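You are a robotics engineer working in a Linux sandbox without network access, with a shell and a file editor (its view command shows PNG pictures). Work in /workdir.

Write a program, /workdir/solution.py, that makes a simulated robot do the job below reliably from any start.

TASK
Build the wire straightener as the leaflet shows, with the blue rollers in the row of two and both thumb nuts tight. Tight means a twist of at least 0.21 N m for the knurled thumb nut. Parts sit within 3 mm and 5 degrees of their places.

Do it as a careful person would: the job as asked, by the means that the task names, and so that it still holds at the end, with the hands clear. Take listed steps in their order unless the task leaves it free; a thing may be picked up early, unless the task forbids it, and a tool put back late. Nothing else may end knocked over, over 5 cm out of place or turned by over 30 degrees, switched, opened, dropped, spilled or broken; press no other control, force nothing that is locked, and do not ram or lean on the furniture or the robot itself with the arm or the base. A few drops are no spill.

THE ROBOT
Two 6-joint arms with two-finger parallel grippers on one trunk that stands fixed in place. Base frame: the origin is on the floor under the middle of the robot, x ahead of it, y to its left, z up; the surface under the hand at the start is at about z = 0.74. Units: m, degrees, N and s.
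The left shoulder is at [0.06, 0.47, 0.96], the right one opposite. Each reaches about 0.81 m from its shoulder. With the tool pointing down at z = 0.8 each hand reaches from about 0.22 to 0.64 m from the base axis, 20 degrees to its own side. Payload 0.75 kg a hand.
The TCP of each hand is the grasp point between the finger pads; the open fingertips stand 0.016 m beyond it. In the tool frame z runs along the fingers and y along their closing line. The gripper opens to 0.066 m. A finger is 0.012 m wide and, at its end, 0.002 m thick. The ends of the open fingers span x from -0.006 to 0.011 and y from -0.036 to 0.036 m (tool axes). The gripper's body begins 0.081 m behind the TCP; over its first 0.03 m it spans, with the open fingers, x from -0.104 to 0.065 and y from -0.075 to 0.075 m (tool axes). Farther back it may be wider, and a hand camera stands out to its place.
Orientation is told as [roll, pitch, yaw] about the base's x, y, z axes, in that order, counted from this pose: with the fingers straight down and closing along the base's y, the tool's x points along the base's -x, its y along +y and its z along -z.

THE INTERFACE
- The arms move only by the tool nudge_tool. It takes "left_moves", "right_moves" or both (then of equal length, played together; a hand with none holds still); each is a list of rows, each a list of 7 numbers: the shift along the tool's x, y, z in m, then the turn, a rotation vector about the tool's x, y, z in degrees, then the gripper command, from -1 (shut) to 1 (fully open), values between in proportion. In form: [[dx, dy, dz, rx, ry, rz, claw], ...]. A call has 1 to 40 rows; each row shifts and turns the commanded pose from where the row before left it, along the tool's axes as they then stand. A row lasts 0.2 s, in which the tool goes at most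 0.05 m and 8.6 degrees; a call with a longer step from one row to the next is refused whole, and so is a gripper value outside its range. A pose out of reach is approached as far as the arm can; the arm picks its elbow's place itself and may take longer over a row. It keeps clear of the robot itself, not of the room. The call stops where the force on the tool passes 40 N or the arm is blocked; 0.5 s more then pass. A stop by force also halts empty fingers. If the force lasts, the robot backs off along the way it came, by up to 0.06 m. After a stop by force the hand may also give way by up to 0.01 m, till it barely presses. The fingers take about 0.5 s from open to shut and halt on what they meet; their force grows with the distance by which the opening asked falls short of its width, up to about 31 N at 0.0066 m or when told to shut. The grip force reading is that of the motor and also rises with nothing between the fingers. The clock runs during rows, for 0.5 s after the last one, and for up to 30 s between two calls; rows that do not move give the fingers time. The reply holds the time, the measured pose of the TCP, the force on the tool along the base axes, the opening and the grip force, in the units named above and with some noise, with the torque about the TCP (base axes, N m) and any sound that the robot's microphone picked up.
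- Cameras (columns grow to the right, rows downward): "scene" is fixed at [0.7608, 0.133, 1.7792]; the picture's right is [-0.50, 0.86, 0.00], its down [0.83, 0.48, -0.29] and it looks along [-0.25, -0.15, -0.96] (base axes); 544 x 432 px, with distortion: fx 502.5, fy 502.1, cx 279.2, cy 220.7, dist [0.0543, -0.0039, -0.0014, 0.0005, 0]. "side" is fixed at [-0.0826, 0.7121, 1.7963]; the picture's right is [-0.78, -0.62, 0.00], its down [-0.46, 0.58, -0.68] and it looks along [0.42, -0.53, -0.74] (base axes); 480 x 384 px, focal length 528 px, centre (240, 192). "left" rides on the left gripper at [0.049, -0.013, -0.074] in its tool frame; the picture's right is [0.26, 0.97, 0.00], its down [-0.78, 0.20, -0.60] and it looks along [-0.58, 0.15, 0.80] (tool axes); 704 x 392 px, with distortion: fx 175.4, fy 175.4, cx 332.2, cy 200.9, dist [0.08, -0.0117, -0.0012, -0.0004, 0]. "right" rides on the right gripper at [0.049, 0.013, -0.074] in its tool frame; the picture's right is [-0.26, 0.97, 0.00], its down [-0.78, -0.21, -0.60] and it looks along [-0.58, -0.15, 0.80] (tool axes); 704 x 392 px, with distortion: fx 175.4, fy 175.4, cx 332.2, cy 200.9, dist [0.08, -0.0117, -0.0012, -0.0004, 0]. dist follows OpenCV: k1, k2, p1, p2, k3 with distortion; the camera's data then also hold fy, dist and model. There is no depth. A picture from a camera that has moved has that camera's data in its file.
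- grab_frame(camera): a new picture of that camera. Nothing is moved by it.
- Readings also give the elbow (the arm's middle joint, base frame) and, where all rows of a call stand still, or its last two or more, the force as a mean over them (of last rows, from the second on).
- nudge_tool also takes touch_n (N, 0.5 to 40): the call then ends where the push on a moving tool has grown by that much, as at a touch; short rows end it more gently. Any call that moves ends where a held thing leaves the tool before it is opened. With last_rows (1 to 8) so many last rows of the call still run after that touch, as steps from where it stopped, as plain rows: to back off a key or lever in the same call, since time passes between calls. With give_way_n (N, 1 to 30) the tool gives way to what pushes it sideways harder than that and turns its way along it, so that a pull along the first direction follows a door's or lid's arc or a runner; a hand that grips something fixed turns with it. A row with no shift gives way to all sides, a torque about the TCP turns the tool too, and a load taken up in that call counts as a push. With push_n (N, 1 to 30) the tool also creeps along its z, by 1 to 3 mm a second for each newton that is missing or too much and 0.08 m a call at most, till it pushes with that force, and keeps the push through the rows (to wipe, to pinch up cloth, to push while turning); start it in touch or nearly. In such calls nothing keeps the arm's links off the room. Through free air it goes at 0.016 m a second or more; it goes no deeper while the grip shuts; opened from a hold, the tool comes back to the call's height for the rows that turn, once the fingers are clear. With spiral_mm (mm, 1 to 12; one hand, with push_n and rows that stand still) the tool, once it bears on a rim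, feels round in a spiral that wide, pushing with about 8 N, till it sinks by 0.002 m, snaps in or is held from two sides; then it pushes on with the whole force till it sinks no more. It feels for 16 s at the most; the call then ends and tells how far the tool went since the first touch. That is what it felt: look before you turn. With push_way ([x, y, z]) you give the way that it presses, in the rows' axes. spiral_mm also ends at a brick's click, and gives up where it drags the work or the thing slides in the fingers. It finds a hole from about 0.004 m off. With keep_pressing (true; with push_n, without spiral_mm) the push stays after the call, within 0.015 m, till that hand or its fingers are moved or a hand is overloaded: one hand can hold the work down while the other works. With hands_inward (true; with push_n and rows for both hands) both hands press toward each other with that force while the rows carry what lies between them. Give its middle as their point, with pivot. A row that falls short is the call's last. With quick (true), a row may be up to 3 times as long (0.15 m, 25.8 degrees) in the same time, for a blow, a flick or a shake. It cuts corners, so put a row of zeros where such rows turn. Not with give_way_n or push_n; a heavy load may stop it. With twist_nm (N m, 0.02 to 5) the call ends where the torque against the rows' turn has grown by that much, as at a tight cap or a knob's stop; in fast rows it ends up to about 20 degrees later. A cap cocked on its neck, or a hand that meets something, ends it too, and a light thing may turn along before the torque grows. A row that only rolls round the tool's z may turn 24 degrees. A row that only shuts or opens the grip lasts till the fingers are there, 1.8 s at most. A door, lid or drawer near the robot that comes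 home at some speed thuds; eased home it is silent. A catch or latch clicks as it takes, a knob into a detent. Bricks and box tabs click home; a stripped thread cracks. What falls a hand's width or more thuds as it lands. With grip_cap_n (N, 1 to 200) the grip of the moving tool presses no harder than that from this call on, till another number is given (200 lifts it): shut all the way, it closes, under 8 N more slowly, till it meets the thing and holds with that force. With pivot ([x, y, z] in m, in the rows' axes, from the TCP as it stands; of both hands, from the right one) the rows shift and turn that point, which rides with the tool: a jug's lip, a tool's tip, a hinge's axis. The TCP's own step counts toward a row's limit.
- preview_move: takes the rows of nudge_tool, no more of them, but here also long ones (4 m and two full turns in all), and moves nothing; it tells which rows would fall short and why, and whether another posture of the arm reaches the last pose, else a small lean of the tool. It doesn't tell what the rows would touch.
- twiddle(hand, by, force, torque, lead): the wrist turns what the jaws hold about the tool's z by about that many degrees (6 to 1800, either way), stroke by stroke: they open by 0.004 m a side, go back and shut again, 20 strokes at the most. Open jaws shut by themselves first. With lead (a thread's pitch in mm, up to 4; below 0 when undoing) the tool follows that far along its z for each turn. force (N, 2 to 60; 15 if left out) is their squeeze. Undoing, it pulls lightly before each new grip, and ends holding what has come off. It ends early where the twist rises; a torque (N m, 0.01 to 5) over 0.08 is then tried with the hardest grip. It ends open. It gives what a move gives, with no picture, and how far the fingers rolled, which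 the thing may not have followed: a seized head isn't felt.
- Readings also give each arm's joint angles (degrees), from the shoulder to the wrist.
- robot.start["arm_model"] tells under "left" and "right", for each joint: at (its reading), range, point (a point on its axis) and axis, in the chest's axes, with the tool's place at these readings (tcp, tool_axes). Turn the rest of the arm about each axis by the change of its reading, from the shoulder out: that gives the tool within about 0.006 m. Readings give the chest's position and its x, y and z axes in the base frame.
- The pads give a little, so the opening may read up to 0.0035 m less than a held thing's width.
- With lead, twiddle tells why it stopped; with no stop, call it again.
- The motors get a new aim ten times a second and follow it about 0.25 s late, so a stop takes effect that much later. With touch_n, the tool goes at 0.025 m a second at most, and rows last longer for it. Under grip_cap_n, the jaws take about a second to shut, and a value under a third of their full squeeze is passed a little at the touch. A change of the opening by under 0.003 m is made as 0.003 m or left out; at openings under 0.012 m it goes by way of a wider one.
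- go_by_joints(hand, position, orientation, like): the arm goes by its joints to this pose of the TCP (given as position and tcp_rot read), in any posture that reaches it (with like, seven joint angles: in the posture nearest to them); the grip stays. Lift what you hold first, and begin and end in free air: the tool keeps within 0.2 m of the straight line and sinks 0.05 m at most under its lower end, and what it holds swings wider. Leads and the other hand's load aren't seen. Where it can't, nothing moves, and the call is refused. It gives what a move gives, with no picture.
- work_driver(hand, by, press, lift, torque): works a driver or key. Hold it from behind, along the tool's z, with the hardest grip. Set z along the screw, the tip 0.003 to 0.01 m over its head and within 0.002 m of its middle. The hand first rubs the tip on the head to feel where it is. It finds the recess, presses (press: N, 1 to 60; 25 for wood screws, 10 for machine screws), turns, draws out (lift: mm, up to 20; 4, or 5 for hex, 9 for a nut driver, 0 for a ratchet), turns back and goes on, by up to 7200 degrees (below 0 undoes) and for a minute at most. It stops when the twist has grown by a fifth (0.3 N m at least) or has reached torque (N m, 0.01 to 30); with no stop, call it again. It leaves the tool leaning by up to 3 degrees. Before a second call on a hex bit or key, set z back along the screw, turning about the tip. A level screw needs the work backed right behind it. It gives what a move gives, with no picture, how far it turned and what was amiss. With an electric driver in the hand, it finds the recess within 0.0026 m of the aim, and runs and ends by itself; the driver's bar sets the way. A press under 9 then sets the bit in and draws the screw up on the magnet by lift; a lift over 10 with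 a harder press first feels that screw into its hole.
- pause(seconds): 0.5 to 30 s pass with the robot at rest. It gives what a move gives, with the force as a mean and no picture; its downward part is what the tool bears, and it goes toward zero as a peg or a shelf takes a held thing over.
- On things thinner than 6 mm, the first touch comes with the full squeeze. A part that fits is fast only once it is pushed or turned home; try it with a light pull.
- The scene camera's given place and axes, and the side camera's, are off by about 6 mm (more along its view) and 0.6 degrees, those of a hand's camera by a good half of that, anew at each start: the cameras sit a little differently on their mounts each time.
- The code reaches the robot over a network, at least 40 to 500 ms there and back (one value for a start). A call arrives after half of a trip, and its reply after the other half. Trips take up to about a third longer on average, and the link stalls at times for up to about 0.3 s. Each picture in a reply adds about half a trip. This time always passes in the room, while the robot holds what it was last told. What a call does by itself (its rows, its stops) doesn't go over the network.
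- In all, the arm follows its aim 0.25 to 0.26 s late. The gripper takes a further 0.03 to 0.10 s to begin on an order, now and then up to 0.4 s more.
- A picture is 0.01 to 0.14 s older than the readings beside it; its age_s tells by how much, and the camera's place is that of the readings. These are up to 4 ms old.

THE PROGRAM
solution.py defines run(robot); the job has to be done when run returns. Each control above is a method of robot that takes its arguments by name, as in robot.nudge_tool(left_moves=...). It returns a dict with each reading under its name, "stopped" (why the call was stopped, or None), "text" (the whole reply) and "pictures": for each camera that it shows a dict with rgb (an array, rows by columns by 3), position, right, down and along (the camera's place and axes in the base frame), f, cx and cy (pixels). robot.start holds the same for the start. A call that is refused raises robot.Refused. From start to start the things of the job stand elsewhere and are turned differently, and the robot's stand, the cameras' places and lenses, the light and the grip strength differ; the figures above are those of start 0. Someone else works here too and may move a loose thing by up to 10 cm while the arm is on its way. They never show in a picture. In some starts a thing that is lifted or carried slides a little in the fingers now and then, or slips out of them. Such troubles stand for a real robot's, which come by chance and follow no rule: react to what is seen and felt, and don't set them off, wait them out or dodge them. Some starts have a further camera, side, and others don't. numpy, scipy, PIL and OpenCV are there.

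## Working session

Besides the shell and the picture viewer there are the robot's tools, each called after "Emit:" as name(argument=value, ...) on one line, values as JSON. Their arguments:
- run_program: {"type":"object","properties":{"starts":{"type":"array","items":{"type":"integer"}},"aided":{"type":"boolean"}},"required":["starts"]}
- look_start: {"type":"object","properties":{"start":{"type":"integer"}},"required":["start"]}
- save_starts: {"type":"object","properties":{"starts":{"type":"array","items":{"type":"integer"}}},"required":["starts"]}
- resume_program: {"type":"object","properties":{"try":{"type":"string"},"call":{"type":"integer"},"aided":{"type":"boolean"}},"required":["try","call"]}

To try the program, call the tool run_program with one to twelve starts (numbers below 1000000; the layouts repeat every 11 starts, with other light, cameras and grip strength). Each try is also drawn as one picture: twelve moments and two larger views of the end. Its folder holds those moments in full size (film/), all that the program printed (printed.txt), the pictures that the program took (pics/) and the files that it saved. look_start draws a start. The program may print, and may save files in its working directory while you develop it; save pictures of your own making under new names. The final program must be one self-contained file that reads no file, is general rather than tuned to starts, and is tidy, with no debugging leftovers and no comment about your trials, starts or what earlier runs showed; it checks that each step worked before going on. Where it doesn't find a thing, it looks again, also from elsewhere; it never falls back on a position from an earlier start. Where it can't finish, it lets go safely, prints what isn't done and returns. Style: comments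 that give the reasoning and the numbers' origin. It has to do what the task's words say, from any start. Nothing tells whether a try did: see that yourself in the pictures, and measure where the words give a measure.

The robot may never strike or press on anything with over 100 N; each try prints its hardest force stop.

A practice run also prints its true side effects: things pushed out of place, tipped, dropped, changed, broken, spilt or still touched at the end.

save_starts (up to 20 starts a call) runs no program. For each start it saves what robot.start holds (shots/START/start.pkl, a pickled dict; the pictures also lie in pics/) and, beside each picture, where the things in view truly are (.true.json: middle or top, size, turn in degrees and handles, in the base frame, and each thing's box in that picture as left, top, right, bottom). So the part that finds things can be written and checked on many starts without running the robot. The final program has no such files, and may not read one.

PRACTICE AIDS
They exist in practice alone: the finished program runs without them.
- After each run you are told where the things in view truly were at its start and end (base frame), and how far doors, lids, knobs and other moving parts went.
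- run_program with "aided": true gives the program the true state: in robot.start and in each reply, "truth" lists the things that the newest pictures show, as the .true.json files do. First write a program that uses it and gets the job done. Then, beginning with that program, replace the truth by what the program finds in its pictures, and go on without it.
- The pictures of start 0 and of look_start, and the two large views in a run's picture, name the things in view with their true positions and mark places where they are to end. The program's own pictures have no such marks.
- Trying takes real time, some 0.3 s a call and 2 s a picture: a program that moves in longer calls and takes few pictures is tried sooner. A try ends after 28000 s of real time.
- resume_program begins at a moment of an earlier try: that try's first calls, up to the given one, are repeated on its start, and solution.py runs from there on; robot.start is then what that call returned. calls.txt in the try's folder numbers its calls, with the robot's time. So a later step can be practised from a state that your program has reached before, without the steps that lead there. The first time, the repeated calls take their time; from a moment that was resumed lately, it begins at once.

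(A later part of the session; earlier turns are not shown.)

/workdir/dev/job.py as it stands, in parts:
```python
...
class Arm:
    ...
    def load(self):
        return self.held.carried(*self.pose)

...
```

```bash
cd /workdir/runs; ls 016_start10 | grep -v cp; grep -v -E ' (sight|part) ' 016_start10/notes.txt | cut -c1-200 | head -150
```

```text
calls.txt
end.pkl
film
film.png
log.pkl
notes.txt
pics
printed.txt
solution.py
3 t7 overview 0.76 0.82 0.85 0.87 0.89
17 t32 plate [ 604.5 -329.2  770.8] 1.43 1.91
== cp 76 t102 fitted 0 cpu 44
76 t102 tow 3.14 left [457.6  -2.3 758. ] [ 285. -155.  758.] [ 367.8 -110.6  758. ] 28 0.51 []
81 t140 towing [11.2  8.5 -2.3] [ 0.8 -0.3  0.3  0.2 -0.1 -0.1] 14.90
82 t141 towing [21.8 18.1 -2.3] [ 2.3 -0.4  0.3  0.6 -0.  -0.3] 14.90
83 t142 towing [22.2 18.8 -2.2] [ 3.8 -0.4  0.1  1.2  0.2 -0.7] 14.90
84 t144 towing [ 3.8  5.5 -1.2] [ 4.1 -0.3 -0.1  1.4 -0.  -0.6] 14.50
85 t145 towing [ 6.6  3.6 -1. ] [ 4.5 -0.5  0.1  1.6 -0.  -0.9] 14.50
86 t147 towing [ 5.   4.9 -1. ] [ 4.9 -0.5  0.   1.6 -0.2 -0.9] 14.50
87 t148 towing [ 3.6  4.3 -0.7] [ 5.2 -0.4 -0.1  1.5 -0.3 -0.6] 14.50
88 t149 towing [11.2  5.7 -0.8] [ 5.9 -0.6  0.2  1.6 -0.5 -0.6] 14.50
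89 t151 towing [ 2.2  2.3 -0.4] [ 6.  -0.6  0.1  1.7 -0.6 -0.6] 14.90
90 t152 towing [ 8.4  3.7 -0.6] [ 6.5 -0.6  0.2  1.9 -0.5 -0.7] 14.90
91 t153 towing [-1.8  0.6 -0. ] [ 6.4 -0.5 -0.1  1.9 -0.4 -0.6] 14.90
92 t155 towing [ 1.  -0.8 -0.1] [ 6.5 -0.7  0.3  1.9 -0.7 -0.5] 14.90
93 t156 towing [-1.1  1.   0.1] [ 6.4 -0.6  0.1  2.1 -0.7 -0.6] 14.90
94 t157 towing [ 3.2  0.9 -0. ] [ 6.6 -0.7  0.3  2.  -0.9 -0.3] 14.90
95 t159 towing [ 9.3  0.1 -0.3] [ 6.  -0.5 -0.1  2.6 -0.7 -1. ] 14.50
96 t160 towing [18.3  2.1 -0.5] [ 5.4 -0.1 -0.7  3.1 -0.5 -1.7] 14.50
97 t162 towing [17.5  1.1 -0.4] [ 5.3 -0.2 -0.6  3.1 -0.5 -1.6] 14.50
102 t171 base 0.78 [ 376. -117.  758.] 32
123 t210 tow 1.52 right [462.3 -57.6 758. ] [300.  25. 758.] [295.5 -68.9 758. ] 87 0.08 []
129 t223 towing [ 8.8 -8.7 -2.4] [ 0.7 -0.2  0.1  0.1  0.   0.4] 14.90
130 t225 towing [ 17.1 -17.1  -2.5] [ 2.  -0.3 -0.1  0.5  0.2  0.4] 14.90
131 t226 towing [-13.2  10.5  -1.6] [ 1.  -0.4 -0.1  0.5  0.2  0.4] 14.50
132 t228 towing [-3.7  2.4 -2. ] [ 0.8 -0.5 -0.1  0.6  0.3  0.5] 14.50
133 t229 towing [ 5.5 -4.6 -2.1] [ 1.2 -0.6 -0.   0.6  0.3  0.5] 14.50
134 t230 towing [ 14.7 -11.1  -2. ] [ 2.2 -0.8  0.1  0.8  0.3  0.5] 14.90
135 t232 towing [ 3.2 -2.6 -2. ] [ 2.4 -0.9  0.1  1.   0.4  0.3] 14.90
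136 t233 towing [ 0.5 -1.5 -2. ] [ 2.5 -1.1  0.1  0.9  0.3  0.2] 14.50
137 t234 towing [-1.  -0.8 -1.7] [ 2.5 -1.1 -0.1  0.9  0.5  0.3] 14.50
138 t236 towing [-2.2 -0.1 -1.9] [ 2.4 -1.2 -0.1  1.   0.4  0.5] 14.50
139 t237 towing [-1.4 -0.4 -1.7] [ 2.3 -1.3 -0.1  1.   0.2  0.5] 14.50
140 t238 towing [ 0.3 -0.7 -1.6] [ 2.3 -1.5  0.1  1.1 -0.   0.4] 14.90
141 t240 towing [-0.4 -0.8 -1.7] [ 2.3 -1.5 -0.1  1.   0.2  0.5] 14.90
142 t241 towing [-1.7 -1.1 -1.4] [ 2.3 -1.4 -0.4  0.9  0.3  0.5] 14.50
143 t242 towing [-1.2 -0.6 -1.1] [ 2.2 -1.5 -0.4  1.1  0.2  0.2] 14.50
144 t244 towing [-1.9 -0.  -1.2] [ 2.1 -1.5 -0.4  1.1  0.2  0.2] 14.50
145 t245 towing [-5.1  0.9 -1.1] [ 1.7 -1.6 -0.4  1.2 -0.  -0. ] 14.50
150 t254 base 0.82 [286. -78. 758.] 88
171 t294 plan axle [578.6 346.5 768.5] 0.28 True 0.23 left 24 True
173 t298 again axle [579.5 346.  768.6] [ 0.9 -0.5  0.1] 0.41 0.59 0.27
177 t304 gripped 10.60 [-0.4  0.2 -1.9]
179 t310 hold 0.51 [-1.1  0.1  0.9] [-0.2 -0.4  0.1]
179 t310 hover [ 0.1  3.3 -9.9] 1.49
183 t315 peck 12.00 [ 0.3  2.2 10.7] [ 1.2 -1.   9. ]
187 t321 peck 12.00 [ 0.4  1.8 11.3] [ 0.8 -0.4 10.9]
191 t326 peck 12.00 [ 0.6 -0.7 13.6] [ 0.5 -1.   9.4]
195 t332 peck 12.00 [-0.7  1.2 13.6] [ 1.3  0.8 12.1]
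199 t337 peck 12.00 [-0.4  0.1 13.9] [-1.3 -0.6 10.6]
203 t342 peck 12.00 [ 0.5 -0.5 14.5] [ 1.5 -1.3 10.9]
207 t348 peck 12.00 [ 0.8  1.1 15.2] [-0.8  2.5 11.1]
211 t354 peck 12.00 [-1.3 -3.6 18.7] [-1.5 -3.7 11.1]
214 t358 peck 12.00 [ 2.   0.8 14.7] [ 1.8 -0.5 10.4]
218 t364 peck 12.00 [-0.6  0.5 14.9] [-2.   0.3 10.9]
222 t370 peck 12.00 [-0.3 -3.2 17.9] [ 0.9 -1.9  7.4]
223 t372 down [ 1.2 -1.9 -0.1]
227 t376 seated axle [ 0.1 -0.2  0. ] 1.39 0.52 -0.30 [ 0.  -0.  -0.  -0.2 -0.2 -0.4 -0.4]
== cp 227 t376 fitted 1 cpu 46
227 t376 plan axle [557.7 103.1 762.6] 0.83 True 0.23 left 24 True
229 t380 again axle [557.5 101.  762. ] [-0.1 -2.1 -0.6] 0.81 0.61 0.55
233 t386 gripped 10.60 [-1.8  2.1 -3.6]
235 t390 hold 0.52 [-0.7  0.3  1.5] [-0.7 -0.6  0.3]
235 t390 hover [ 0.   1.6 -2.8] 1.50
239 t396 peck 12.00 [ 0.7  1.4 14.4] [ 1.  -1.3  8.6]
240 t398 down [ 1.1 -1.2 -1.5]
244 t402 seated axle [ 0.2 -0.1  0.3] 1.10 0.46 -0.14 [ 0.1  0.   0.  -0.1 -0.1 -0.2 -0.3]
== cp 244 t402 fitted 2 cpu 47
244 t402 plan axle [541.3 391.1 762.5] 0.25 True 0.05 left 12.00 True
246 t407 again axle [541.1 390.9 762.7] [-0.1 -0.1  0.2] 0.44 0.62 0.54
250 t413 gripped 10.60 [-0.9  0.5 -2.8]
252 t419 hold 0.45 [-0.   0.  -0.3] [-0.   0.3  0. ]
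252 t419 hover [ 1.5  2.8 -7.4] 1.54
256 t424 peck 12.00 [ 0.1  1.9 12.9] [ 0.1 -0.2  5.3]
257 t425 down [ 0.2 -0.5  0.1]
261 t430 seated axle [0.2 0.2 1.7] 0.79 0.51 -0.19 [ 0.2  0.2  0.2  0.1 -0.  -0.1 -0.1]
== cp 261 t430 fitted 3 cpu 47
261 t430 plan axle [642.5 196.6 762.5] 0.40 True 0.43 left 24 True
263 t434 again axle [642.5 195.9 762.8] [-0.  -0.7  0.2] 0.40 0.53 0.44
267 t440 gripped 10.60 [-1.   0.7 -1.6]
269 t445 hold 0.50 [-0.8  0.1  0.2] [-0.6  0.   0.3]
269 t445 hover [-0.6  1.9 -2.6] 1.44
273 t451 peck 12.00 [-0.5 -0.1 15.3] [ 0.4 -0.5 10.3]
277 t456 peck 12.00 [-0.6  0.  12.5] [-0.1  0.5  8. ]
278 t458 down [-0.2  0.5  0.6]
282 t462 seated axle [ 0.3 -0.2 -0.8] 1.30 0.49 -0.28 [-0.  -0.1 -0.1 -0.2 -0.2 -0.3 -0.3]
== cp 282 t462 fitted 4 cpu 47
282 t462 plan axle [676.3 279.8 748.1] 99 False 18.71 left 120 False
== cp 288 t472 fitted 4 cpu 48
288 t472 plan axle [675.6 279.6 748.4] 101 True 19.04 left -120 False
290 t478 again axle [676.2 280.1 748.7] [0.7 0.4 0.3] 102 0.49 0.73
== cp 290 t478 fitted 4 cpu 48
290 t478 plan axle [676.2 280.1 748.7] 102 True 19.11 left 135 False
292 t485 again axle [676.  279.8 748.2] [-0.3 -0.3 -0.5] 102 0.68 0.77
294 t489 gripped 10.60 [1.1 0.2 2.5]
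296 t495 hold 0.57 [-0.1  0.3  0.5] [-0.2 -1.8 -0.2]
297 t498 aside axle [341.5 219.8 748. ] 97 -0.14
== cp 300 t502 fitted 4 cpu 49
300 t502 plan axle [341.5 219.8 748. ] 99 True 4.12 left -47 True
303 t512 again axle [342.  222.  747.3] [ 0.5  2.2 -0.7] 95 0.59 0.74
307 t518 gripped 10.60 [2.6 1.  0.1]
309 t524 hold 0.55 [ 0.3  0.1 -0.5] [ 0.  -1.9  0. ]
309 t524 hover [-2.   1.8 -2.7] 2.20
313 t530 peck 12.00 [ 0.6  0.1 13.5] [-0.8 -0.6  7.2]
314 t532 down [-0.2 -1.1  4.3]
315 t533 down [-0.2 -1.3  4.3]
316 t535 down [-0.3 -2.   4. ]
320 t540 seated axle [0.3 0.3 3.3] 1.12 0.53 -0.16 [ 0.2  0.2  0.2  0.2  0.1  0.  -0. ]
== cp 320 t540 fitted 5 cpu 49
320 t540 plan bush [532.7 223.6 768.1] 0.30 True 0.41 left 24 True
322 t546 again bush [529.8 223.  767.7] [-2.9 -0.6 -0.4] 0.40 0.82 0.71
326 t551 gripped 14.90 [-0.1  0.8 -1.8]
328 t556 hold 0.79 [-0.8  0.2  0.9] [ 0.4 -0.8 -0.2]
328 t556 hover [ 1.   3.1 -5. ] 0.59
332 t561 peck 29 [ 1.9  0.2 30.2] [ 0.4  2.6 20.8]
336 t566 peck 20 [-0.6  0.6 22. ] [ 0.9 -0.3 15.4]
337 t569 down [ 1.1 -1.9  0. ]
341 t573 seated bush [ 0.4 -0.2 -0.7] 0.57 0.71 0.77 [ 2.1  2.1  1.9  1.3  0.8  0.5  0.3  0.1 -0.1 -0.2 -0.3 -0.4 -0.5 -0.5 -0.6 -0.7]
== cp 341 t573 fitted 6 cpu 50
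341 t573 plan bush [486.6 219.7 768.1] 0.60 True 0.40 left 24 True
343 t577 again bush [486.3 218.8 768.1] [-0.3 -0.9 -0. ] 0.58 0.13 0.04
363 t599 again bush [433.5 338.7 768.1] [-3.  -0.   0.1] 0.21 0.87 0.79
363 t599 again bush [463.5 290.2 768. ] [-2.5 -0.1 -0. ] 0.54 0.83 0.72
== cp 363 t599 fitted 6 cpu 51
363 t599 plan bush [537.5 191.9 768. ] 0.09 True 0.33 left 24 True
365 t602 again bush [537.6 192.  767.9] [ 0.1  0.1 -0.1] 0.19 0.83 0.84
369 t608 gripped 14.90 [-0.1  0.6 -1.2]
371 t612 hold 0.81 [-1.1  0.4  2. ] [ 0.4  2.1 -0.2]
371 t612 hover [ 1.6  1.2 -6.2] 2.83
375 t617 peck 29 [-0.8  3.  27.6] [ 2.  -0.8 25.9]
379 t623 peck 20 [ 0.3 -0.1 24.9] [ 1.1 -0.7 17.1]
383 t628 peck 20 [-0.2  0.7 21. ] [ 0.1  0.4 18.4]
386 t632 peck 20 [ 0.2 -1.3 22.4] [ 1.1 -2.2 18.7]
390 t638 peck 20 [-0.1  1.3 22.7] [ 0.6  0.4 18.6]
393 t642 peck 20 [-1.9  0.2 22.3] [-0.9 -0.9 18.2]
395 t645 peck 20 [ 1.3 -1.2 22.8] [ 1.6 -2.1 19.6]
399 t651 peck 20 [-0.1  2.5 23.5] [ 0.9  0.8 18.6]
403 t656 peck 20 [-0.9 -0.6 22.2] [-0.5 -2.  18.4]
407 t662 peck 20 [ 2.7  0.1 23.3] [ 2.6 -0.4 19. ]
410 t666 peck 20 [-1.3  0.4 23. ] [-0.6  1.1 19.3]
414 t672 peck 20 [ 0.6 -2.8 26.1] [ 2.1 -2.6 17.9]
418 t678 peck 20 [-0.4  1.5 22.1] [ 1.   0.5 20.1]
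422 t684 peck 20 [-1.8 -1.6 24.3] [-0.8 -0.5 18.6]
425 t688 peck 20 [ 2.7 -1.2 22.9] [ 2.6 -1.1 18.1]
429 t694 peck 20 [-1.   1.5 23.7] [-0.6  1.6 19.7]
433 t700 peck 20 [-0.7 -1.6 24.2] [ 1.1 -3.2 18. ]
437 t705 peck 20 [ 1.3  2.2 20.6] [ 2.2  0.9 19. ]
441 t711 peck 20 [-1.7  1.1 22.1] [-1.5 -0.8 19.8]
443 t713 hold 0.83 [-0.6  0.3  1.2] [-0.1  0.8  0. ]
```

View /workdir/runs/016_start10/film.png

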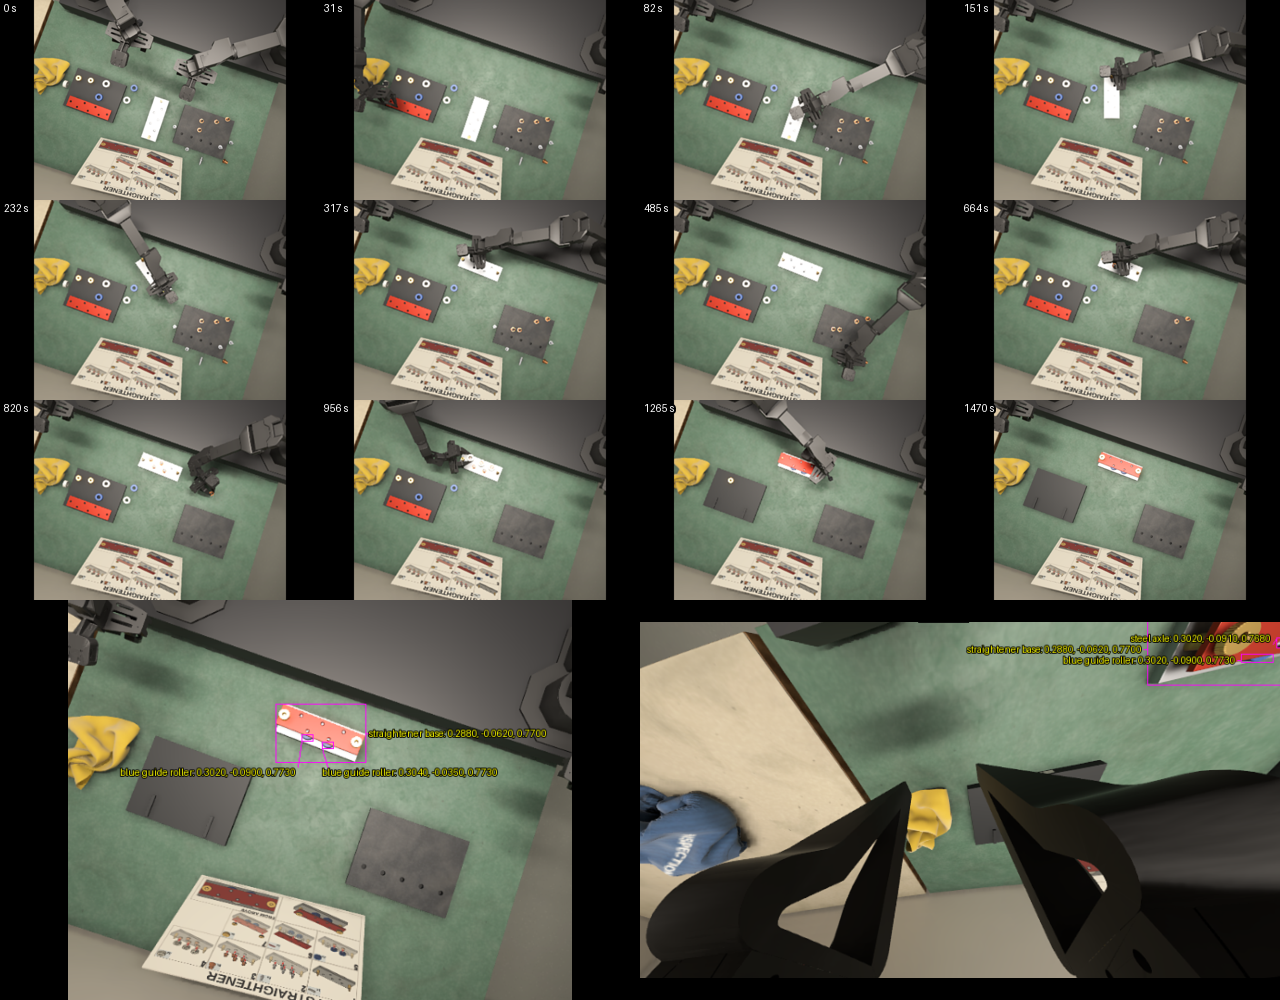

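```bash
cd /workdir/runs; grep -v -E ' (sight|part) ' 016_start10/notes.txt | cut -c1-420 | sed -n '151,400p' | grep -v -E 'plan|==|again' | sed -E 's/(seated.*[0-9]) \[[^]]*\]$/\1/'
```

```text
443 t713 hover [ 0.4 -0.5  3.1] 0.75
447 t719 peck 29 [-0.2  0.3 33.9] [-0.2  0.4 22.9]
451 t724 peck 20 [ 0.8 -0.1 23.7] [ 0.9 -1.1 16.6]
452 t726 down [ 1.3 -2.4 -0.1]
456 t731 seated bush [ 0.5 -0.8 -0.9] 0.83 0.74 0.82
461 t740 gripped 14.90 [-0.9 -0.1 -1.2]
463 t744 hold 0.76 [-0.3  0.3  0.6] [ 0.2 -1.  -0. ]
463 t744 hover [ 3.  -0.5 -5.5] 0.94
467 t750 peck 29 [ 1.   0.7 30. ] [ 0.4  2.  21. ]
471 t756 peck 20 [ 0.3  0.2 21.3] [ 0.4  0.2 13. ]
472 t758 down [ 0.8 -0.4  0.5]
476 t762 seated bush [0.3 0.2 1.1] 0.50 0.78 0.72
480 t770 gripped 14.90 [ 0.7 -0.1 -1. ]
482 t774 hold 0.78 [-0.6  0.1  1. ] [ 0.4 -1.2 -0.1]
482 t774 hover [ 1.8  0.9 -5. ] 0.96
486 t780 peck 29 [ 1.5  0.8 30.2] [ 0.5  1.6 21.4]
490 t785 peck 20 [ 1.1 -0.7 22.8] [-0.2  0.4 13.3]
491 t787 down [ 0.8 -0.7 -0.3]
495 t791 seated bush [0.  0.4 1.4] 0.86 0.78 0.72
507 t813 gripped 20 [-3.6  1.1  1.5]
509 t820 hold 0.62 [-0.7  0.7  1.4] [ 0.1 -2.2 -0.2]
510 t822 aside bush [342.7 224.5 750. ] 7.43 -0.97
519 t838 gripped 14.90 [-1.4 -0.2 -0.9]
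521 t842 hold 0.53 [-0.2  0.2  0.9] [ 0.3 -1.6  0. ]
521 t842 hover [ 1.2  2.4 -3.5] 0.95
525 t847 peck 29 [ 1.2 -0.6 32.1] [ 0.1  1.2 20.9]
528 t851 peck 20 [ 0.4  0.6 22.3] [-0.2  0.9 12.3]
529 t853 down [ 0.5 -0.5 -0.7]
533 t858 seated bush [0.1 0.1 0.5] 0.25 0.75 0.84
540 t873 gripped 35 [ 0.7 -0.8  0.6]
542 t877 hold 0.66 [-0.3 -0.1  2. ] [-0.5 -0.5 -0. ]
542 t877 hover [ 4.3 -1.1 -4.4] 0.13
544 t878 hold 0.68 [-0.1 -0.1 -0.2] [-0.5 -0.4 -0. ]
544 t878 hover [ 3.7 -1.9 -4.6] 0.18
546 t880 hold 0.68 [-0.1  0.1 -0.2] [-0.4 -0.4 -0. ]
546 t880 hover [ 1.9 -3.  -5.3] 0.22
550 t886 peck 26 [ 0.2 -0.4 28.7] [-0.3 -1.  19.2]
552 t889 peck 17.00 [ 0.3  0.2 19.3] [ 0.2 -0.5 11.6]
553 t891 down [ 0.2 -0.2 -0.6]
557 t895 seated white [ 0.1 -0.3 -1.4] 0.54 0.65 -0.01
563 t905 gripped 35 [ 2.1 -1.2  0.8]
565 t909 hold 0.74 [-0.4 -0.1  1.3] [-0.2 -0.9 -0. ]
565 t909 hover [ 1.  -2.8 -2.2] 0.66
569 t914 peck 26 [ 1.3 -0.  28.6] [ 0.  -2.2 19.1]
573 t919 peck 17.00 [-0.7 -0.4 19.8] [-0.3 -0.4 10.3]
574 t921 down [-0.2  0.  -1.8]
578 t926 seated white [-0.6  0.   0.1] 0.25 0.65 0.09
588 t945 gripped 35 [ 0.2  0.4 -0.7]
590 t951 hold 0.67 [0.4 0.  0.8] [-0.   1.1  0.1]
590 t951 hover [ 0.2 -3.6 -7.4] 1.90
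594 t956 peck 26 [ 1.2 -0.2 27.9] [-0.3 -0.6 19.1]
596 t959 peck 17.00 [ 0.1 -0.3 19.3] [-0.4  0.2 10.5]
597 t961 down [-0.5  0.7 -0.3]
601 t966 seated white [ 0.1 -0.6  0.3] 1.45 0.73 0.26
605 t975 gripped 35 [-0.2 -1.  -0.8]
607 t982 hold 0.68 [-0.6 -0.2  2.3] [ 0.4 -0.7 -0.1]
607 t982 hover [ 1.6 -2.3 -5.7] 0.35
611 t986 peck 26 [-0.2 -3.1 24.9] [ 0.8 -0.8 20.5]
615 t992 peck 17.00 [ 0.6  0.9 19.5] [ 0.5  0.6 14.8]
619 t997 peck 17.00 [-0.3  0.2 18.1] [-0.8  0.4 11.4]
620 t999 down [-0.6  1.3  0.2]
624 t1004 seated blue [-0.2  0.4 -1.3] 0.78 0.79 0.85
630 t1018 gripped 35 [-2.7 -2.2  4.6]
632 t1022 hold 0.89 [ 0.8  0.  -1.4] [ 0.2 -0.2  0.1]
632 t1022 hover [ 0.4 -1.2  1.7] 0.73
635 t1026 peck 26 [-0.   0.2 28.7] [-0.3 -0.2 19.4]
637 t1030 peck 17.00 [ 0.3  0.5 19.2] [-0.1  0.2 11. ]
638 t1031 down [-0.3  0.1 -1.1]
642 t1036 seated blue [-0.6  0.7 -0.3] 0.17 0.90 0.77
648 t1046 gripped 52 [-0.7  1.1 -1.5]
650 t1053 hold 0.85 [-1.  -0.2  2. ] [-2.3  0.4  0.1]
650 t1053 hover [ 2.  -1.9 -7.8] 2.19
654 t1059 peck 17.50 [ 0.1 -1.4 17.6] [-0.2 -0.5 10.5]
658 t1064 peck 9.00 [-0.1 -0.5 10.3] [ 0.1 -0.9  4.5]
659 t1065 down [ 0.1 -0.7  1.9]
660 t1067 down [ 0.4 -0.3  1.9]
661 t1068 down [ 0.5 -0.2  1.9]
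665 t1073 seated plate [ 0.2 -0.1  1.2] 1.65 0.91 0.97
671 t1084 gripped 26 [-1.  -0.8 -0. ]
673 t1089 hold 0.77 [-0.4 -0.5  1.1] [-0.2  0.2  0. ]
673 t1089 hover [  1.1  -4.1 -10.2] 1.43
675 t1090 hold 0.78 [-0.2 -0.1  0.3] [-0.1 -0.2 -0. ]
675 t1090 hover [  0.8  -5.5 -11.4] 1.18
677 t1092 hold 0.77 [-0.1 -0.1  0.2] [-0.1 -0.1 -0. ]
677 t1092 hover [ 1.  -3.  -7.6] 0.64
680 t1096 on post [ 0.1 -0.2  7.5] [-1.8 -0.6 12.7]
681 t1158 twiddle [-3.1 -0.4  7.6] 144 42 None : [[1.0, 0.0, 0.0], [0.0, 1.0, 0.0], [0.0, 0.0, 1.0]]
fingers rolled: 1040.0
strokes: 7
682 t1218 twiddle [-2.  -3.6  7.2] 151 42 None : [[1.0, 0.0, 0.0], [0.0, 1.0, 0.0], [0.0, 0.0, 1.0]]
fingers rolled: 910.0
strokes: 6
   !! 683 the grip shut on nothing fingers rolled: 232.0 | strokes: 4 | stopped: the grip shut on nothing
683 t1265 twiddle [ 2.2 16.1  3.7] 175 0.00 the grip shut on nothing : [[1.0, 0.0, 0.0], [0.0, 1.0, 0.0], [0.0, 0.0, 1.0]]
fingers rolled: 232.0
strokes: 4
stopped: the grip shut on nothing
686 t1268 seated nut [-0.8 -0.5  1.1] 0.57 0.87 0.83
691 t1278 gripped 27 [-1.  -0.4  0.4]
693 t1282 hold 0.74 [-0.3 -0.2  1.2] [-0.1  0.3 -0. ]
693 t1282 hover [ 1.9 -2.7 -2.8] 0.91
698 t1288 on post [ 0.1 -1.   8.8] [-1.3 -0.2 12.6]
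699 t1350 twiddle [ 0.1 -1.4  4.4] 152 42 None : [[1.0, 0.0, 0.0], [0.0, 1.0, 0.0], [0.0, 0.0, 1.0]]
fingers rolled: 1060.0
strokes: 7
700 t1427 twiddle [-1.4  1.3  0.9] 148 66 None : [[1.0, 0.0, 0.0], [0.0, 1.0, 0.0], [0.0, 0.0, 1.0]]
fingers rolled: 810.0
strokes: 5
   !! 701 the twist at the wrist rose to the torque asked for fingers rolled: 324.0 | strokes: 4 | stopped: the twist at the wrist rose to the torque asked for
701 t1464 twiddle [-0.4 -1.5  2. ] 120 42 the twist at the wrist rose to the torque asked for : [[1.0, 0.0, 0.0], [0.0, 1.0, 0.0], [0.0, 0.0, 1.0]]
fingers rolled: 324.0
strokes: 4
stopped: the twist at the wrist rose to the torque asked for
704 t1467 seated nut [ 0.5 -1.2  2.7] 0.86 0.81 0.71
```

```bash
cd /workdir/runs; grep -v -E ' (sight|part|towing) ' 016_start29/notes.txt | cut -c1-150 | grep -v -E '==|again' | sed -E 's/(seated.*[0-9]) \[[^]]*\]$/\1/' > /tmp/n29; grep -c peck /tmp/n29; awk '/peck/{n++; last=$0; next} {if(n) print n" pecks, last: "last; n=0; print}' /tmp/n29 | grep -v -E 'gripped|down' | head -150
```

```text
96
3 t6 overview 0.85 0.69 0.86 0.88 0.88
17 t31 plate [ 601.7 -326.7  766.9] 0.79 1.82
76 t100 tow 2.95 left [553.8  23.3 758. ] [285.  -5. 758.] [369.7 -45.7 758. ] -26 0.18 []
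   !! 89 stopped in row 4 (left hand): the held thing left the tool; the commanded pose is now the measured one stopped in row 4 (left hand): the held
94 t157 base 0.69 [454. -60. 758.] 132
115 t197 tow 0.88 left [412.   -3.2 758. ] [285.  25. 758.] [364.4 -25.3 758. ] -32 0.07 []
   !! 129 stopped in row 4 (left hand): the held thing left the tool; the commanded pose is now the measured one stopped in row 4 (left hand): the hel
134 t226 base 0.70 [400. -42. 758.] 148
155 t266 tow 0.83 left [341.9  -4.8 758. ] [285.  25. 758.] [365.8 -23.  758. ] -31 0.14 []
181 t306 base 0.71 [349. -12. 758.] 152
201 t342 plan axle [652.3 324.5 762.6] 0.65 True 0.14 left 24 True
209 t357 hold 0.47 [0.5 0.2 0.6] [-0.4 -0.9  0.2]
209 t357 hover [ 0.1  4.1 -5. ] 1.52
211 t358 hold 0.49 [-0.2  0.1  0.7] [-0.  -0.2  0. ]
211 t358 hover [-1.2  3.7 -5.1] 1.05
1 pecks, last: 215 t364 peck 12.00 [-0.   1.3 13.4] [ 1.  -0.8  8.2]
220 t370 seated axle [ 0.4 -0.4 -0.1] 1.03 0.58 -0.31
220 t370 plan axle [648.3 223.8 762.5] 0.31 True 0.26 left 24 True
228 t384 hold 0.51 [-0.7  0.3  1.1] [-0.2 -0.7  0.1]
228 t384 hover [ 3.   2.2 -3.9] 1.40
1 pecks, last: 231 t389 peck 12.00 [-0.5 -0.2 14.4] [ 0.7 -0.9  7.1]
236 t395 seated axle [ 0.4 -0.2 -0.2] 1.08 0.54 -0.37
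236 t395 plan axle [427.5 200.4 762.5] 0.34 True 0.06 left 12.00 True
244 t408 hold 0.62 [-0.2  0.3  1.3] [-0.9 -0.9  0.2]
244 t408 hover [ 1.   1.6 -2.8] 1.27
1 pecks, last: 246 t412 peck 12.00 [-0.2 -0.2 13.9] [ 0.8 -1.1  6.1]
251 t418 seated axle [ 0.3 -0.4 -0.5] 0.60 0.53 -0.40
251 t418 plan axle [581.2 421.6 748.2] 100 False 2.92 left 63 True
257 t427 plan axle [577.3 424.4 748.1] 97 True 2.80 left -47 True
265 t448 hold 0.44 [-0.1  0.3 -0.5] [ 0.1 -2.7  0.1]
265 t448 hover [ 2.   6.6 -8.4] 4.19
267 t449 hold 0.50 [-1.7 -0.1  2. ] [-0.   4.2 -0.1]
267 t449 hover [ 2.1  0.6 -6.1] 4.00
269 t450 hold 0.54 [-0.2  0.   0. ] [-0.1  0.1 -0.1]
269 t450 hover [ 0.9  3.9 -6.4] 0.66
271 t452 hold 0.56 [-0.  0.  0.] [-0.1  0.1 -0.1]
271 t452 hover [ 1.2  3.  -4.5] 0.42
2 pecks, last: 279 t463 peck 12.00 [-0.1  0.7 13. ] [-0.3  0.5  8.4]
285 t471 seated axle [-0.3 -0.1  0.1] 0.34 0.42 -0.30
285 t471 plan axle [393.4 256.4 748. ] 98 False 3.01 left 63 True
291 t480 plan axle [390.6 258.7 748.1] 97 True 3.01 left 63 True
297 t497 hold 0.53 [-1.6  0.7  1.1] [ 0.2 -2.6 -0.4]
297 t497 hover [-2.9 -1.3 -1.3] 2.31
18 pecks, last: 368 t594 peck 12.00 [-2.7  1.5 14.2] [-0.7 -0.9 11.7]
370 t597 hold 0.58 [-0.1  0.1  0. ] [-0.1 -1.5  0.1]
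370 t597 hover [-0.9 -1.1  2.8] 1.54
18 pecks, last: 438 t691 peck 12.00 [-3.3  1.9 14.4] [-1.1 -1.2 11.6]
438 t691 MISS the axle did not go on [324.8  15.9 768.6]
441 t702 hold 0.54 [ 0.2 -0.1 -0.3] [-0.   0.   0.1]
443 t706 aside axle [342.  219.1 762.5] 0.50 1.50
460 t724 plan axle [342.  219.1 762.5] 0.00 True 0.00 left -0.00 True
468 t736 hold 0.45 [-0.1  0.6  0.3] [ 0.3 -1.   0. ]
468 t736 hover [ 1.2  1.4 -0.2] 0.76
1 pecks, last: 472 t742 peck 12.00 [ 0.8  1.5 13.9] [ 0.2 -0.2  6. ]
477 t748 seated axle [-0.4  0.1  1. ] 1.20 0.50 -0.36
477 t748 plan bush [549.3 178.9 768.1] 0.29 True 0.35 left 24 True
485 t761 hold 0.82 [-0.9  0.5  0.7] [ 0.1 -1.2 -0. ]
485 t761 hover [ 3.   1.2 -1.7] 0.95
2 pecks, last: 493 t772 peck 20 [ 1.2  0.4 23.2] [-0.   0.1 14.4]
498 t779 seated bush [ 0.5 -0.3 -0.4] 0.30 0.73 0.86
498 t779 plan bush [572.6 241.9 768.1] 0.26 True 0.32 left 24 True
506 t792 hold 0.78 [-0.9  0.5  1.2] [-0.  -0.1  0. ]
506 t792 hover [ 1.2  2.  -1.9] 0.67
2 pecks, last: 514 t803 peck 20 [ 0.4  0.6 23.7] [-0.2 -0.5 15. ]
519 t810 seated bush [ 0.3 -0.3  0.5] 0.12 0.76 0.84
519 t810 plan bush [470.7 127.2 768.1] 0.66 True 0.19 left 12.00 True
527 t821 hold 0.76 [-1.3  0.4  1.6] [ 0.5 -0.8 -0.1]
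527 t821 hover [ 3.4 -0.1 -0.2] 0.64
19 pecks, last: 601 t925 peck 20 [-2.2  0.  22.7] [-1.8  0.3 19.3]
603 t927 hold 0.76 [-0.3  0.1  0.7] [-0.3 -0.3  0.1]
603 t927 hover [-0.2 -1.8  6.6] 0.92
2 pecks, last: 610 t938 peck 20 [-0.  -0.  23.6] [ 0.9 -1.1 16.9]
615 t944 seated bush [ 0.  -0.6 -0.6] 0.41 0.78 0.88
615 t944 plan bush [422.3 151.3 750.1] 0.29 True 0.26 left 12.00 True
622 t957 hold 0.76 [-0.3  0.2  0.6] [ 0.2 -1.  -0. ]
622 t957 hover [3.4 1.1 0.9] 1.15
2 pecks, last: 630 t968 peck 20 [ 1.   0.2 22.1] [-0.3  0.6 14.4]
635 t975 seated bush [ 0.1  0.  -0.6] 0.84 0.74 0.82
635 t975 plan bush [641.7 104.5 750.1] 0.29 True 1.56 left 36 True
643 t989 hold 0.77 [-2.3  0.6  2.5] [ 0.1  1.1 -0.1]
643 t989 hover [ 0.5 -2.  -0.9] 1.73
9 pecks, last: 672 t1030 peck 20 [-0.6 -1.6 23.5] [ 0.  -1.8 16.7]
677 t1036 seated bush [ 0.  -0.6 -0.7] 0.63 0.80 0.85
677 t1036 plan white [ 450.5 -309.4  766.2] 0.69 True 1.15 right -0.00 True
685 t1055 hold 0.62 [-0.9 -0.3  0.7] [-0.4 -0.3 -0. ]
685 t1055 hover [ 0.6 -2.9 -3.5] 0.31
4 pecks, last: 701 t1077 peck 17.00 [-0.8  0.4 21. ] [ 0.5 -0.2 13.5]
707 t1085 seated white [ 0.4  0.3 -0. ] 0.47 0.72 0.03
707 t1085 plan white [ 443.8 -230.7  766.1] 0.18 True 1.11 right -0.00 True
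715 t1098 hold 0.73 [-0.3 -0.4  1.6] [ 0.1 -0.1  0. ]
715 t1098 hover [ 0.2 -2.3 -1.4] 0.71
3 pecks, last: 726 t1114 peck 17.00 [-0.1 -0.1 17.4] [ 0.5  1.1 13. ]
731 t1120 seated white [ 0.5  0.3 -0.4] 0.61 0.67 0.34
731 t1120 plan white [ 532.5 -396.8  766.1] 0.41 True 1.19 right -0.00 True
738 t1134 hold 0.66 [-0.3 -0.5  1.9] [-0.3 -0.3 -0. ]
738 t1134 hover [ 4.3 -3.2 -9.3] 1.08
740 t1136 hold 0.67 [-0.1 -0.1  0.2] [-0.  -0.2 -0. ]
740 t1136 hover [  2.2  -1.8 -10.4] 0.67
5 pecks, last: 758 t1161 peck 17.00 [-0.7 -1.2 18.8] [-0.4  0.3 12.7]
765 t1170 seated white [ 0.3  0.7 -0.4] 0.41 0.75 0.33
765 t1170 plan blue [ 537.8 -298.8  766.1] 0.19 True 1.51 right 12.00 True
773 t1185 hold 0.69 [-0.8 -0.4  3.1] [-0.3 -1.4  0.1]
773 t1185 hover [ 3.6 -1.4 -3.9] 1.24
4 pecks, last: 788 t1206 peck 17.00 [-0.8 -0.8 20.4] [-0.3  1.9 13.9]
795 t1217 seated blue [ 0.3 -0.3 -1. ] 0.44 0.80 0.85
795 t1217 plan blue [ 391.9 -213.3  748. ] 0.14 True 1.59 right -0.00 True
802 t1228 hold 0.73 [-1.1 -0.5  2.3] [ 0.7 -0.9  0. ]
802 t1228 hover [ 0.3 -0.8 -2.3] 1.15
2 pecks, last: 808 t1237 peck 17.00 [ 0.2 -0.3 20. ] [-0.1 -0.5 10.5]
813 t1243 seated blue [ 0.2 -0.2 -0.9] 0.56 0.83 0.84
813 t1243 plan plate [ 601.7 -326.7  766.9] 0.79 True 1.20 right -0.00 True
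821 t1258 hold 0.81 [-0.1 -0.2  2.2] [-0.3  0.3  0.2]
824 t1267 hold 0.85 [ 0.1 -0.1 -0.4] [-1.1 -0.3 -0.1]
826 t1270 aside plate [ 341.3 -258.2  743. ] 1.53 0.91
831 t1279 base 0.71 [349. -12. 758.] 152
841 t1296 plan plate [ 341.3 -258.2  743. ] 0.00 True 2.48 right -0.00 True
849 t1314 hold 0.80 [-0.4 -0.3  0.5] [-1.5  0.5  0. ]
851 t1318 hold 0.87 [-0.   0.1 -0.4] [-0.6 -0.2 -0.1]
853 t1322 aside plate [ 340.2 -257.2  743. ] 0.80 0.86
858 t1330 base 0.71 [349. -12. 758.] 152
868 t1348 plan plate [ 340.2 -257.2  743. ] 0.00 True 2.48 right -0.00 True
875 t1364 hold 0.81 [-0.2 -0.2  0.7] [-0.9  0.6 -0. ]
877 t1368 hold 0.87 [-0.1  0.1 -0.4] [-0.6 -0.3 -0.1]
878 t1370 aside plate [ 340.1 -258.6  743. ] 0.82 0.54
883 t1379 base 0.71 [349. -12. 758.] 152
893 t1396 plan plate [ 340.1 -258.6  743. ] 0.00 True 2.48 right -0.00 True
896 t1405 plan plate [ 351.5 -255.3  744.6] 1.08 True 2.34 right -0.00 True
898 t1407 plan plate [ 351.  -244.8  744.7] 1.10 True 2.31 right -0.00 True
   !! 904 stopped in row 6 (right hand): the held thing left the tool; the commanded pose is now the measured one stopped in row 6 (right hand): the h
905 t1419 MISS the plate left the fingers [365.2 -25.8 812.5]
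925 t1442 plate [ 342.5 -178.6  764.2] 0.35 1.15
925 t1442 plate [ 350.4 -196.1  745. ] 0.53 1.89
925 t1442 plan plate [ 350.4 -196.1  745. ] 0.53 True 1.91 right -0.00 True
933 t1457 hold 0.80 [-0.2 -0.2  1.1] [-1.2  0.4  0.2]
935 t1461 hold 0.87 [-0.1  0.1 -0.3] [-0.5 -0.2 -0.1]
937 t1464 aside plate [ 339.7 -259.   743. ] 0.62 0.98
942 t1472 base 0.71 [349. -12. 758.] 152
952 t1490 plan plate [ 339.7 -259.   743. ] 0.00 True 2.48 right -0.00 True
960 t1508 hold 0.82 [-0.4 -0.2  0.6] [-1.1  0.2 -0. ]
962 t1512 hold 0.88 [-0.1  0.  -0.4] [-0.8 -0.2 -0.1]
963 t1514 aside plate [ 338.5 -258.   743. ] 1.09 0.89
968 t1522 base 0.71 [349. -12. 758.] 152
978 t1540 plan plate [ 338.5 -258.   743. ] 0.00 True 2.48 right -0.00 True
986 t1558 hold 0.78 [-0.2 -0.2  0.8] [-0.8  0.8 -0. ]
988 t1562 hold 0.87 [-0.1  0.1 -0.6] [-1.1 -0.4 -0.1]
989 t1564 aside plate [ 338.4 -260.   743. ] 1.54 0.23
994 t1572 base 0.71 [349. -12. 758.] 152
1004 t1590 plan plate [ 338.4 -260.   743. ] 0.00 True 2.49 right -0.00 True
   !! 1011 stopped in row 9 (right hand): the held thing left the tool; the commanded pose is now the measured one stopped in row 9 (right hand): the 
1011 t1606 MISS the plate left the fingers [ 372.5 -157.3  821.9]
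```

```bash
cd /workdir/dev; python3 - <<'EOF'
import pickle
L=pickle.load(open('../runs/016_start29/log.pkl','rb'))
l=[l for l in L if l['n']==297][0]
for t in l['truth']: print(t)
print(l['held'])
EOF
grep -E '^(29[0-9]|3[0-7][0-9]) ' ../runs/016_start29/notes.txt | cut -c1-150 | head -50; ls ../runs/016_start29/pics | wc -l; ls ../runs/016_start29/pics | head -5
```

```text
{'name': 'straightener base', 'centre': [0.363, -0.022, 0.77], 'size': [0.216, 0.076, 0.06], 'yaw': -28.0, 'tilt': 0, 'foot_top_z': [0.74, 0.799]}
{'name': 'steel axle', 'centre': [0.319, 0.02, 0.791], 'size': [0.018, 0.018, 0.045], 'yaw': -38.0, 'tilt': 2, 'foot_top_z': [0.768, 0.814]}
{'name': 'flanged bronze bush', 'centre': [0.415, 0.156, 0.75], 'size': [0.022, 0.022, 0.02], 'yaw': 147.0, 'tilt': 0, 'foot_top_z': [0.74, 0.76]}
{'name': 'white guide roller', 'centre': [0.438, -0.227, 0.766], 'size': [0.036, 0.036, 0.016], 'yaw': 5.0, 'tilt': 0, 'foot_top_z': [0.758, 0.774]}
{'name': 'steel axle', 'centre': [0.37, -0.009, 0.768], 'size': [0.018, 0.018, 0.045], 'yaw': -101.0, 'tilt': 0, 'foot_top_z': [0.746, 0.791]}
{'name': 'flanged bronze bush', 'centre': [0.565, 0.247, 0.768], 'size': [0.022, 0.022, 0.02], 'yaw': 154.0, 'tilt': 0, 'foot_top_z': [0.758, 0.778]}
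{'name': 'white guide roller', 'centre': [0.445, -0.306, 0.766], 'size': [0.036, 0.036, 0.016], 'yaw': 87.0, 'tilt': 0, 'foot_top_z': [0.758, 0.774]}
{'name': 'steel axle', 'centre': [0.332, -0.022, 0.768], 'size': [0.018, 0.018, 0.045], 'yaw': 70.0, 'tilt': 0, 'foot_top_z': [0.746, 0.791]}
{'name': 'flanged bronze bush', 'centre': [0.542, 0.184, 0.768], 'size': [0.022, 0.022, 0.02], 'yaw': -18.0, 'tilt': 0, 'foot_top_z': [0.758, 0.778]}
{'name': 'white guide roller', 'centre': [0.527, -0.393, 0.766], 'size': [0.036, 0.036, 0.016], 'yaw': -79.0, 'tilt': 0, 'foot_top_z': [0.758, 0.774]}
{'name': 'steel axle', 'centre': [0.381, -0.048, 0.768], 'size': [0.018, 0.018, 0.045], 'yaw': -157.0, 'tilt': 0, 'foot_top_z': [0.746, 0.791]}
{'name': 'flanged bronze bush', 'centre': [0.464, 0.132, 0.768], 'size': [0.022, 0.022, 0.02], 'yaw': 73.0, 'tilt': 0, 'foot_top_z': [0.758, 0.778]}
{'name': 'blue guide roller', 'centre': [0.532, -0.295, 0.766], 'size': [0.036, 0.036, 0.016], 'yaw': -75.0, 'tilt': 0, 'foot_top_z': [0.758, 0.774]}
{'name': 'steel axle', 'centre': [0.42, -0.034, 0.768], 'size': [0.018, 0.018, 0.045], 'yaw': 21.0, 'tilt': 0, 'foot_top_z': [0.746, 0.791]}
{'name': 'flanged bronze bush', 'centre': [0.635, 0.11, 0.75], 'size': [0.022, 0.022, 0.02], 'yaw': 4.0, 'tilt': 0, 'foot_top_z': [0.74, 0.76]}
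{'name': 'blue guide roller', 'centre': [0.386, -0.21, 0.748], 'size': [0.036, 0.036, 0.016], 'yaw': -96.0, 'tilt': 0, 'foot_top_z': [0.74, 0.756]}
('axle', array([ 0.00809837, -0.        ,  0.01682243]), array([[-4.49003664e-01, -8.90749200e-04, -8.93529472e-01],
       [-1.98383245e-03,  9.99998032e-01,  6.63915469e-10],
       [ 8.93527713e-01,  1.77261306e-03, -4.49004547e-01]]))
291 t480 part axle True [390.6 258.7 748.1] 97 1.16
291 t480 plan axle [390.6 258.7 748.1] 97 True 3.01 left 63 True
293 t487 again axle [391.1 258.6 747.5] [ 0.5 -0.  -0.6] 100 0.31 0.57
295 t490 gripped 10.80 [-0.7 -0.5  1.9]
297 t497 hold 0.53 [-1.6  0.7  1.1] [ 0.2 -2.6 -0.4]
297 t497 sight base 213 289 1.86 [ 0.3 -0.   0.4]
297 t497 hover [-2.9 -1.3 -1.3] 2.31
301 t503 peck 12.00 [ 1.   0.2 14.5] [ 1.7 -1.8 11.9]
305 t508 peck 12.00 [-0.3  0.  13.9] [ 0.8 -0.9 11.6]
309 t514 peck 12.00 [ 0.6 -1.6 16.2] [-0.4 -2.7 10.7]
313 t519 peck 12.00 [-1.1  0.4 14.4] [ 0.2 -0.7 11.7]
317 t524 peck 12.00 [-0.7  0.2 15.8] [ 0.9 -1.3 11.8]
321 t530 peck 12.00 [ 0.6 -0.8 14.3] [ 1.1 -1.8 11.8]
325 t535 peck 12.00 [-0.5  1.5 15. ] [ 0.7 -0.1 11.9]
329 t541 peck 12.00 [ 0.2 -1.3 15.9] [-1.2 -3.1  9.5]
333 t546 peck 12.00 [ 1.3 -0.4 16. ] [ 2.1 -1.  11.7]
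337 t552 peck 12.00 [-1.3  2.6 14.2] [ 0.4 -0.2 11.8]
341 t557 peck 12.00 [ 0.9 -2.7 15.8] [ 2.6 -4.7 11.8]
345 t563 peck 12.00 [ 0.3  0.6 15.7] [ 1.  -0.3 11.9]
349 t568 peck 12.00 [-2. -0. 15.] [-1.2 -2.5 10. ]
353 t574 peck 12.00 [ 1.  -1.5 14.6] [ 2.7 -2.5 11.8]
356 t578 peck 12.00 [-1.8  1.9 16.1] [-1.4  0.5 11.7]
360 t584 peck 12.00 [ 0.  -1.6 15.3] [-0.9 -3.6  9.9]
364 t589 peck 12.00 [ 1.3  1.7 14.8] [ 3.3  0.1 11.8]
368 t594 peck 12.00 [-2.7  1.5 14.2] [-0.7 -0.9 11.7]
370 t597 hold 0.58 [-0.1  0.1  0. ] [-0.1 -1.5  0.1]
370 t597 sight base 213 289 0.68 [-0.2  0.2  0.2]
370 t597 hover [-0.9 -1.1  2.8] 1.54
374 t603 peck 12.00 [ 0.2 -0.3 14.4] [ 1.1 -2.7 11.6]
378 t608 peck 12.00 [-0.7  0.1 14.2] [-0.4 -1.1 11.4]
488
000_left.json
000_left.png
000_right.json
000_right.png
000_scene.json
```

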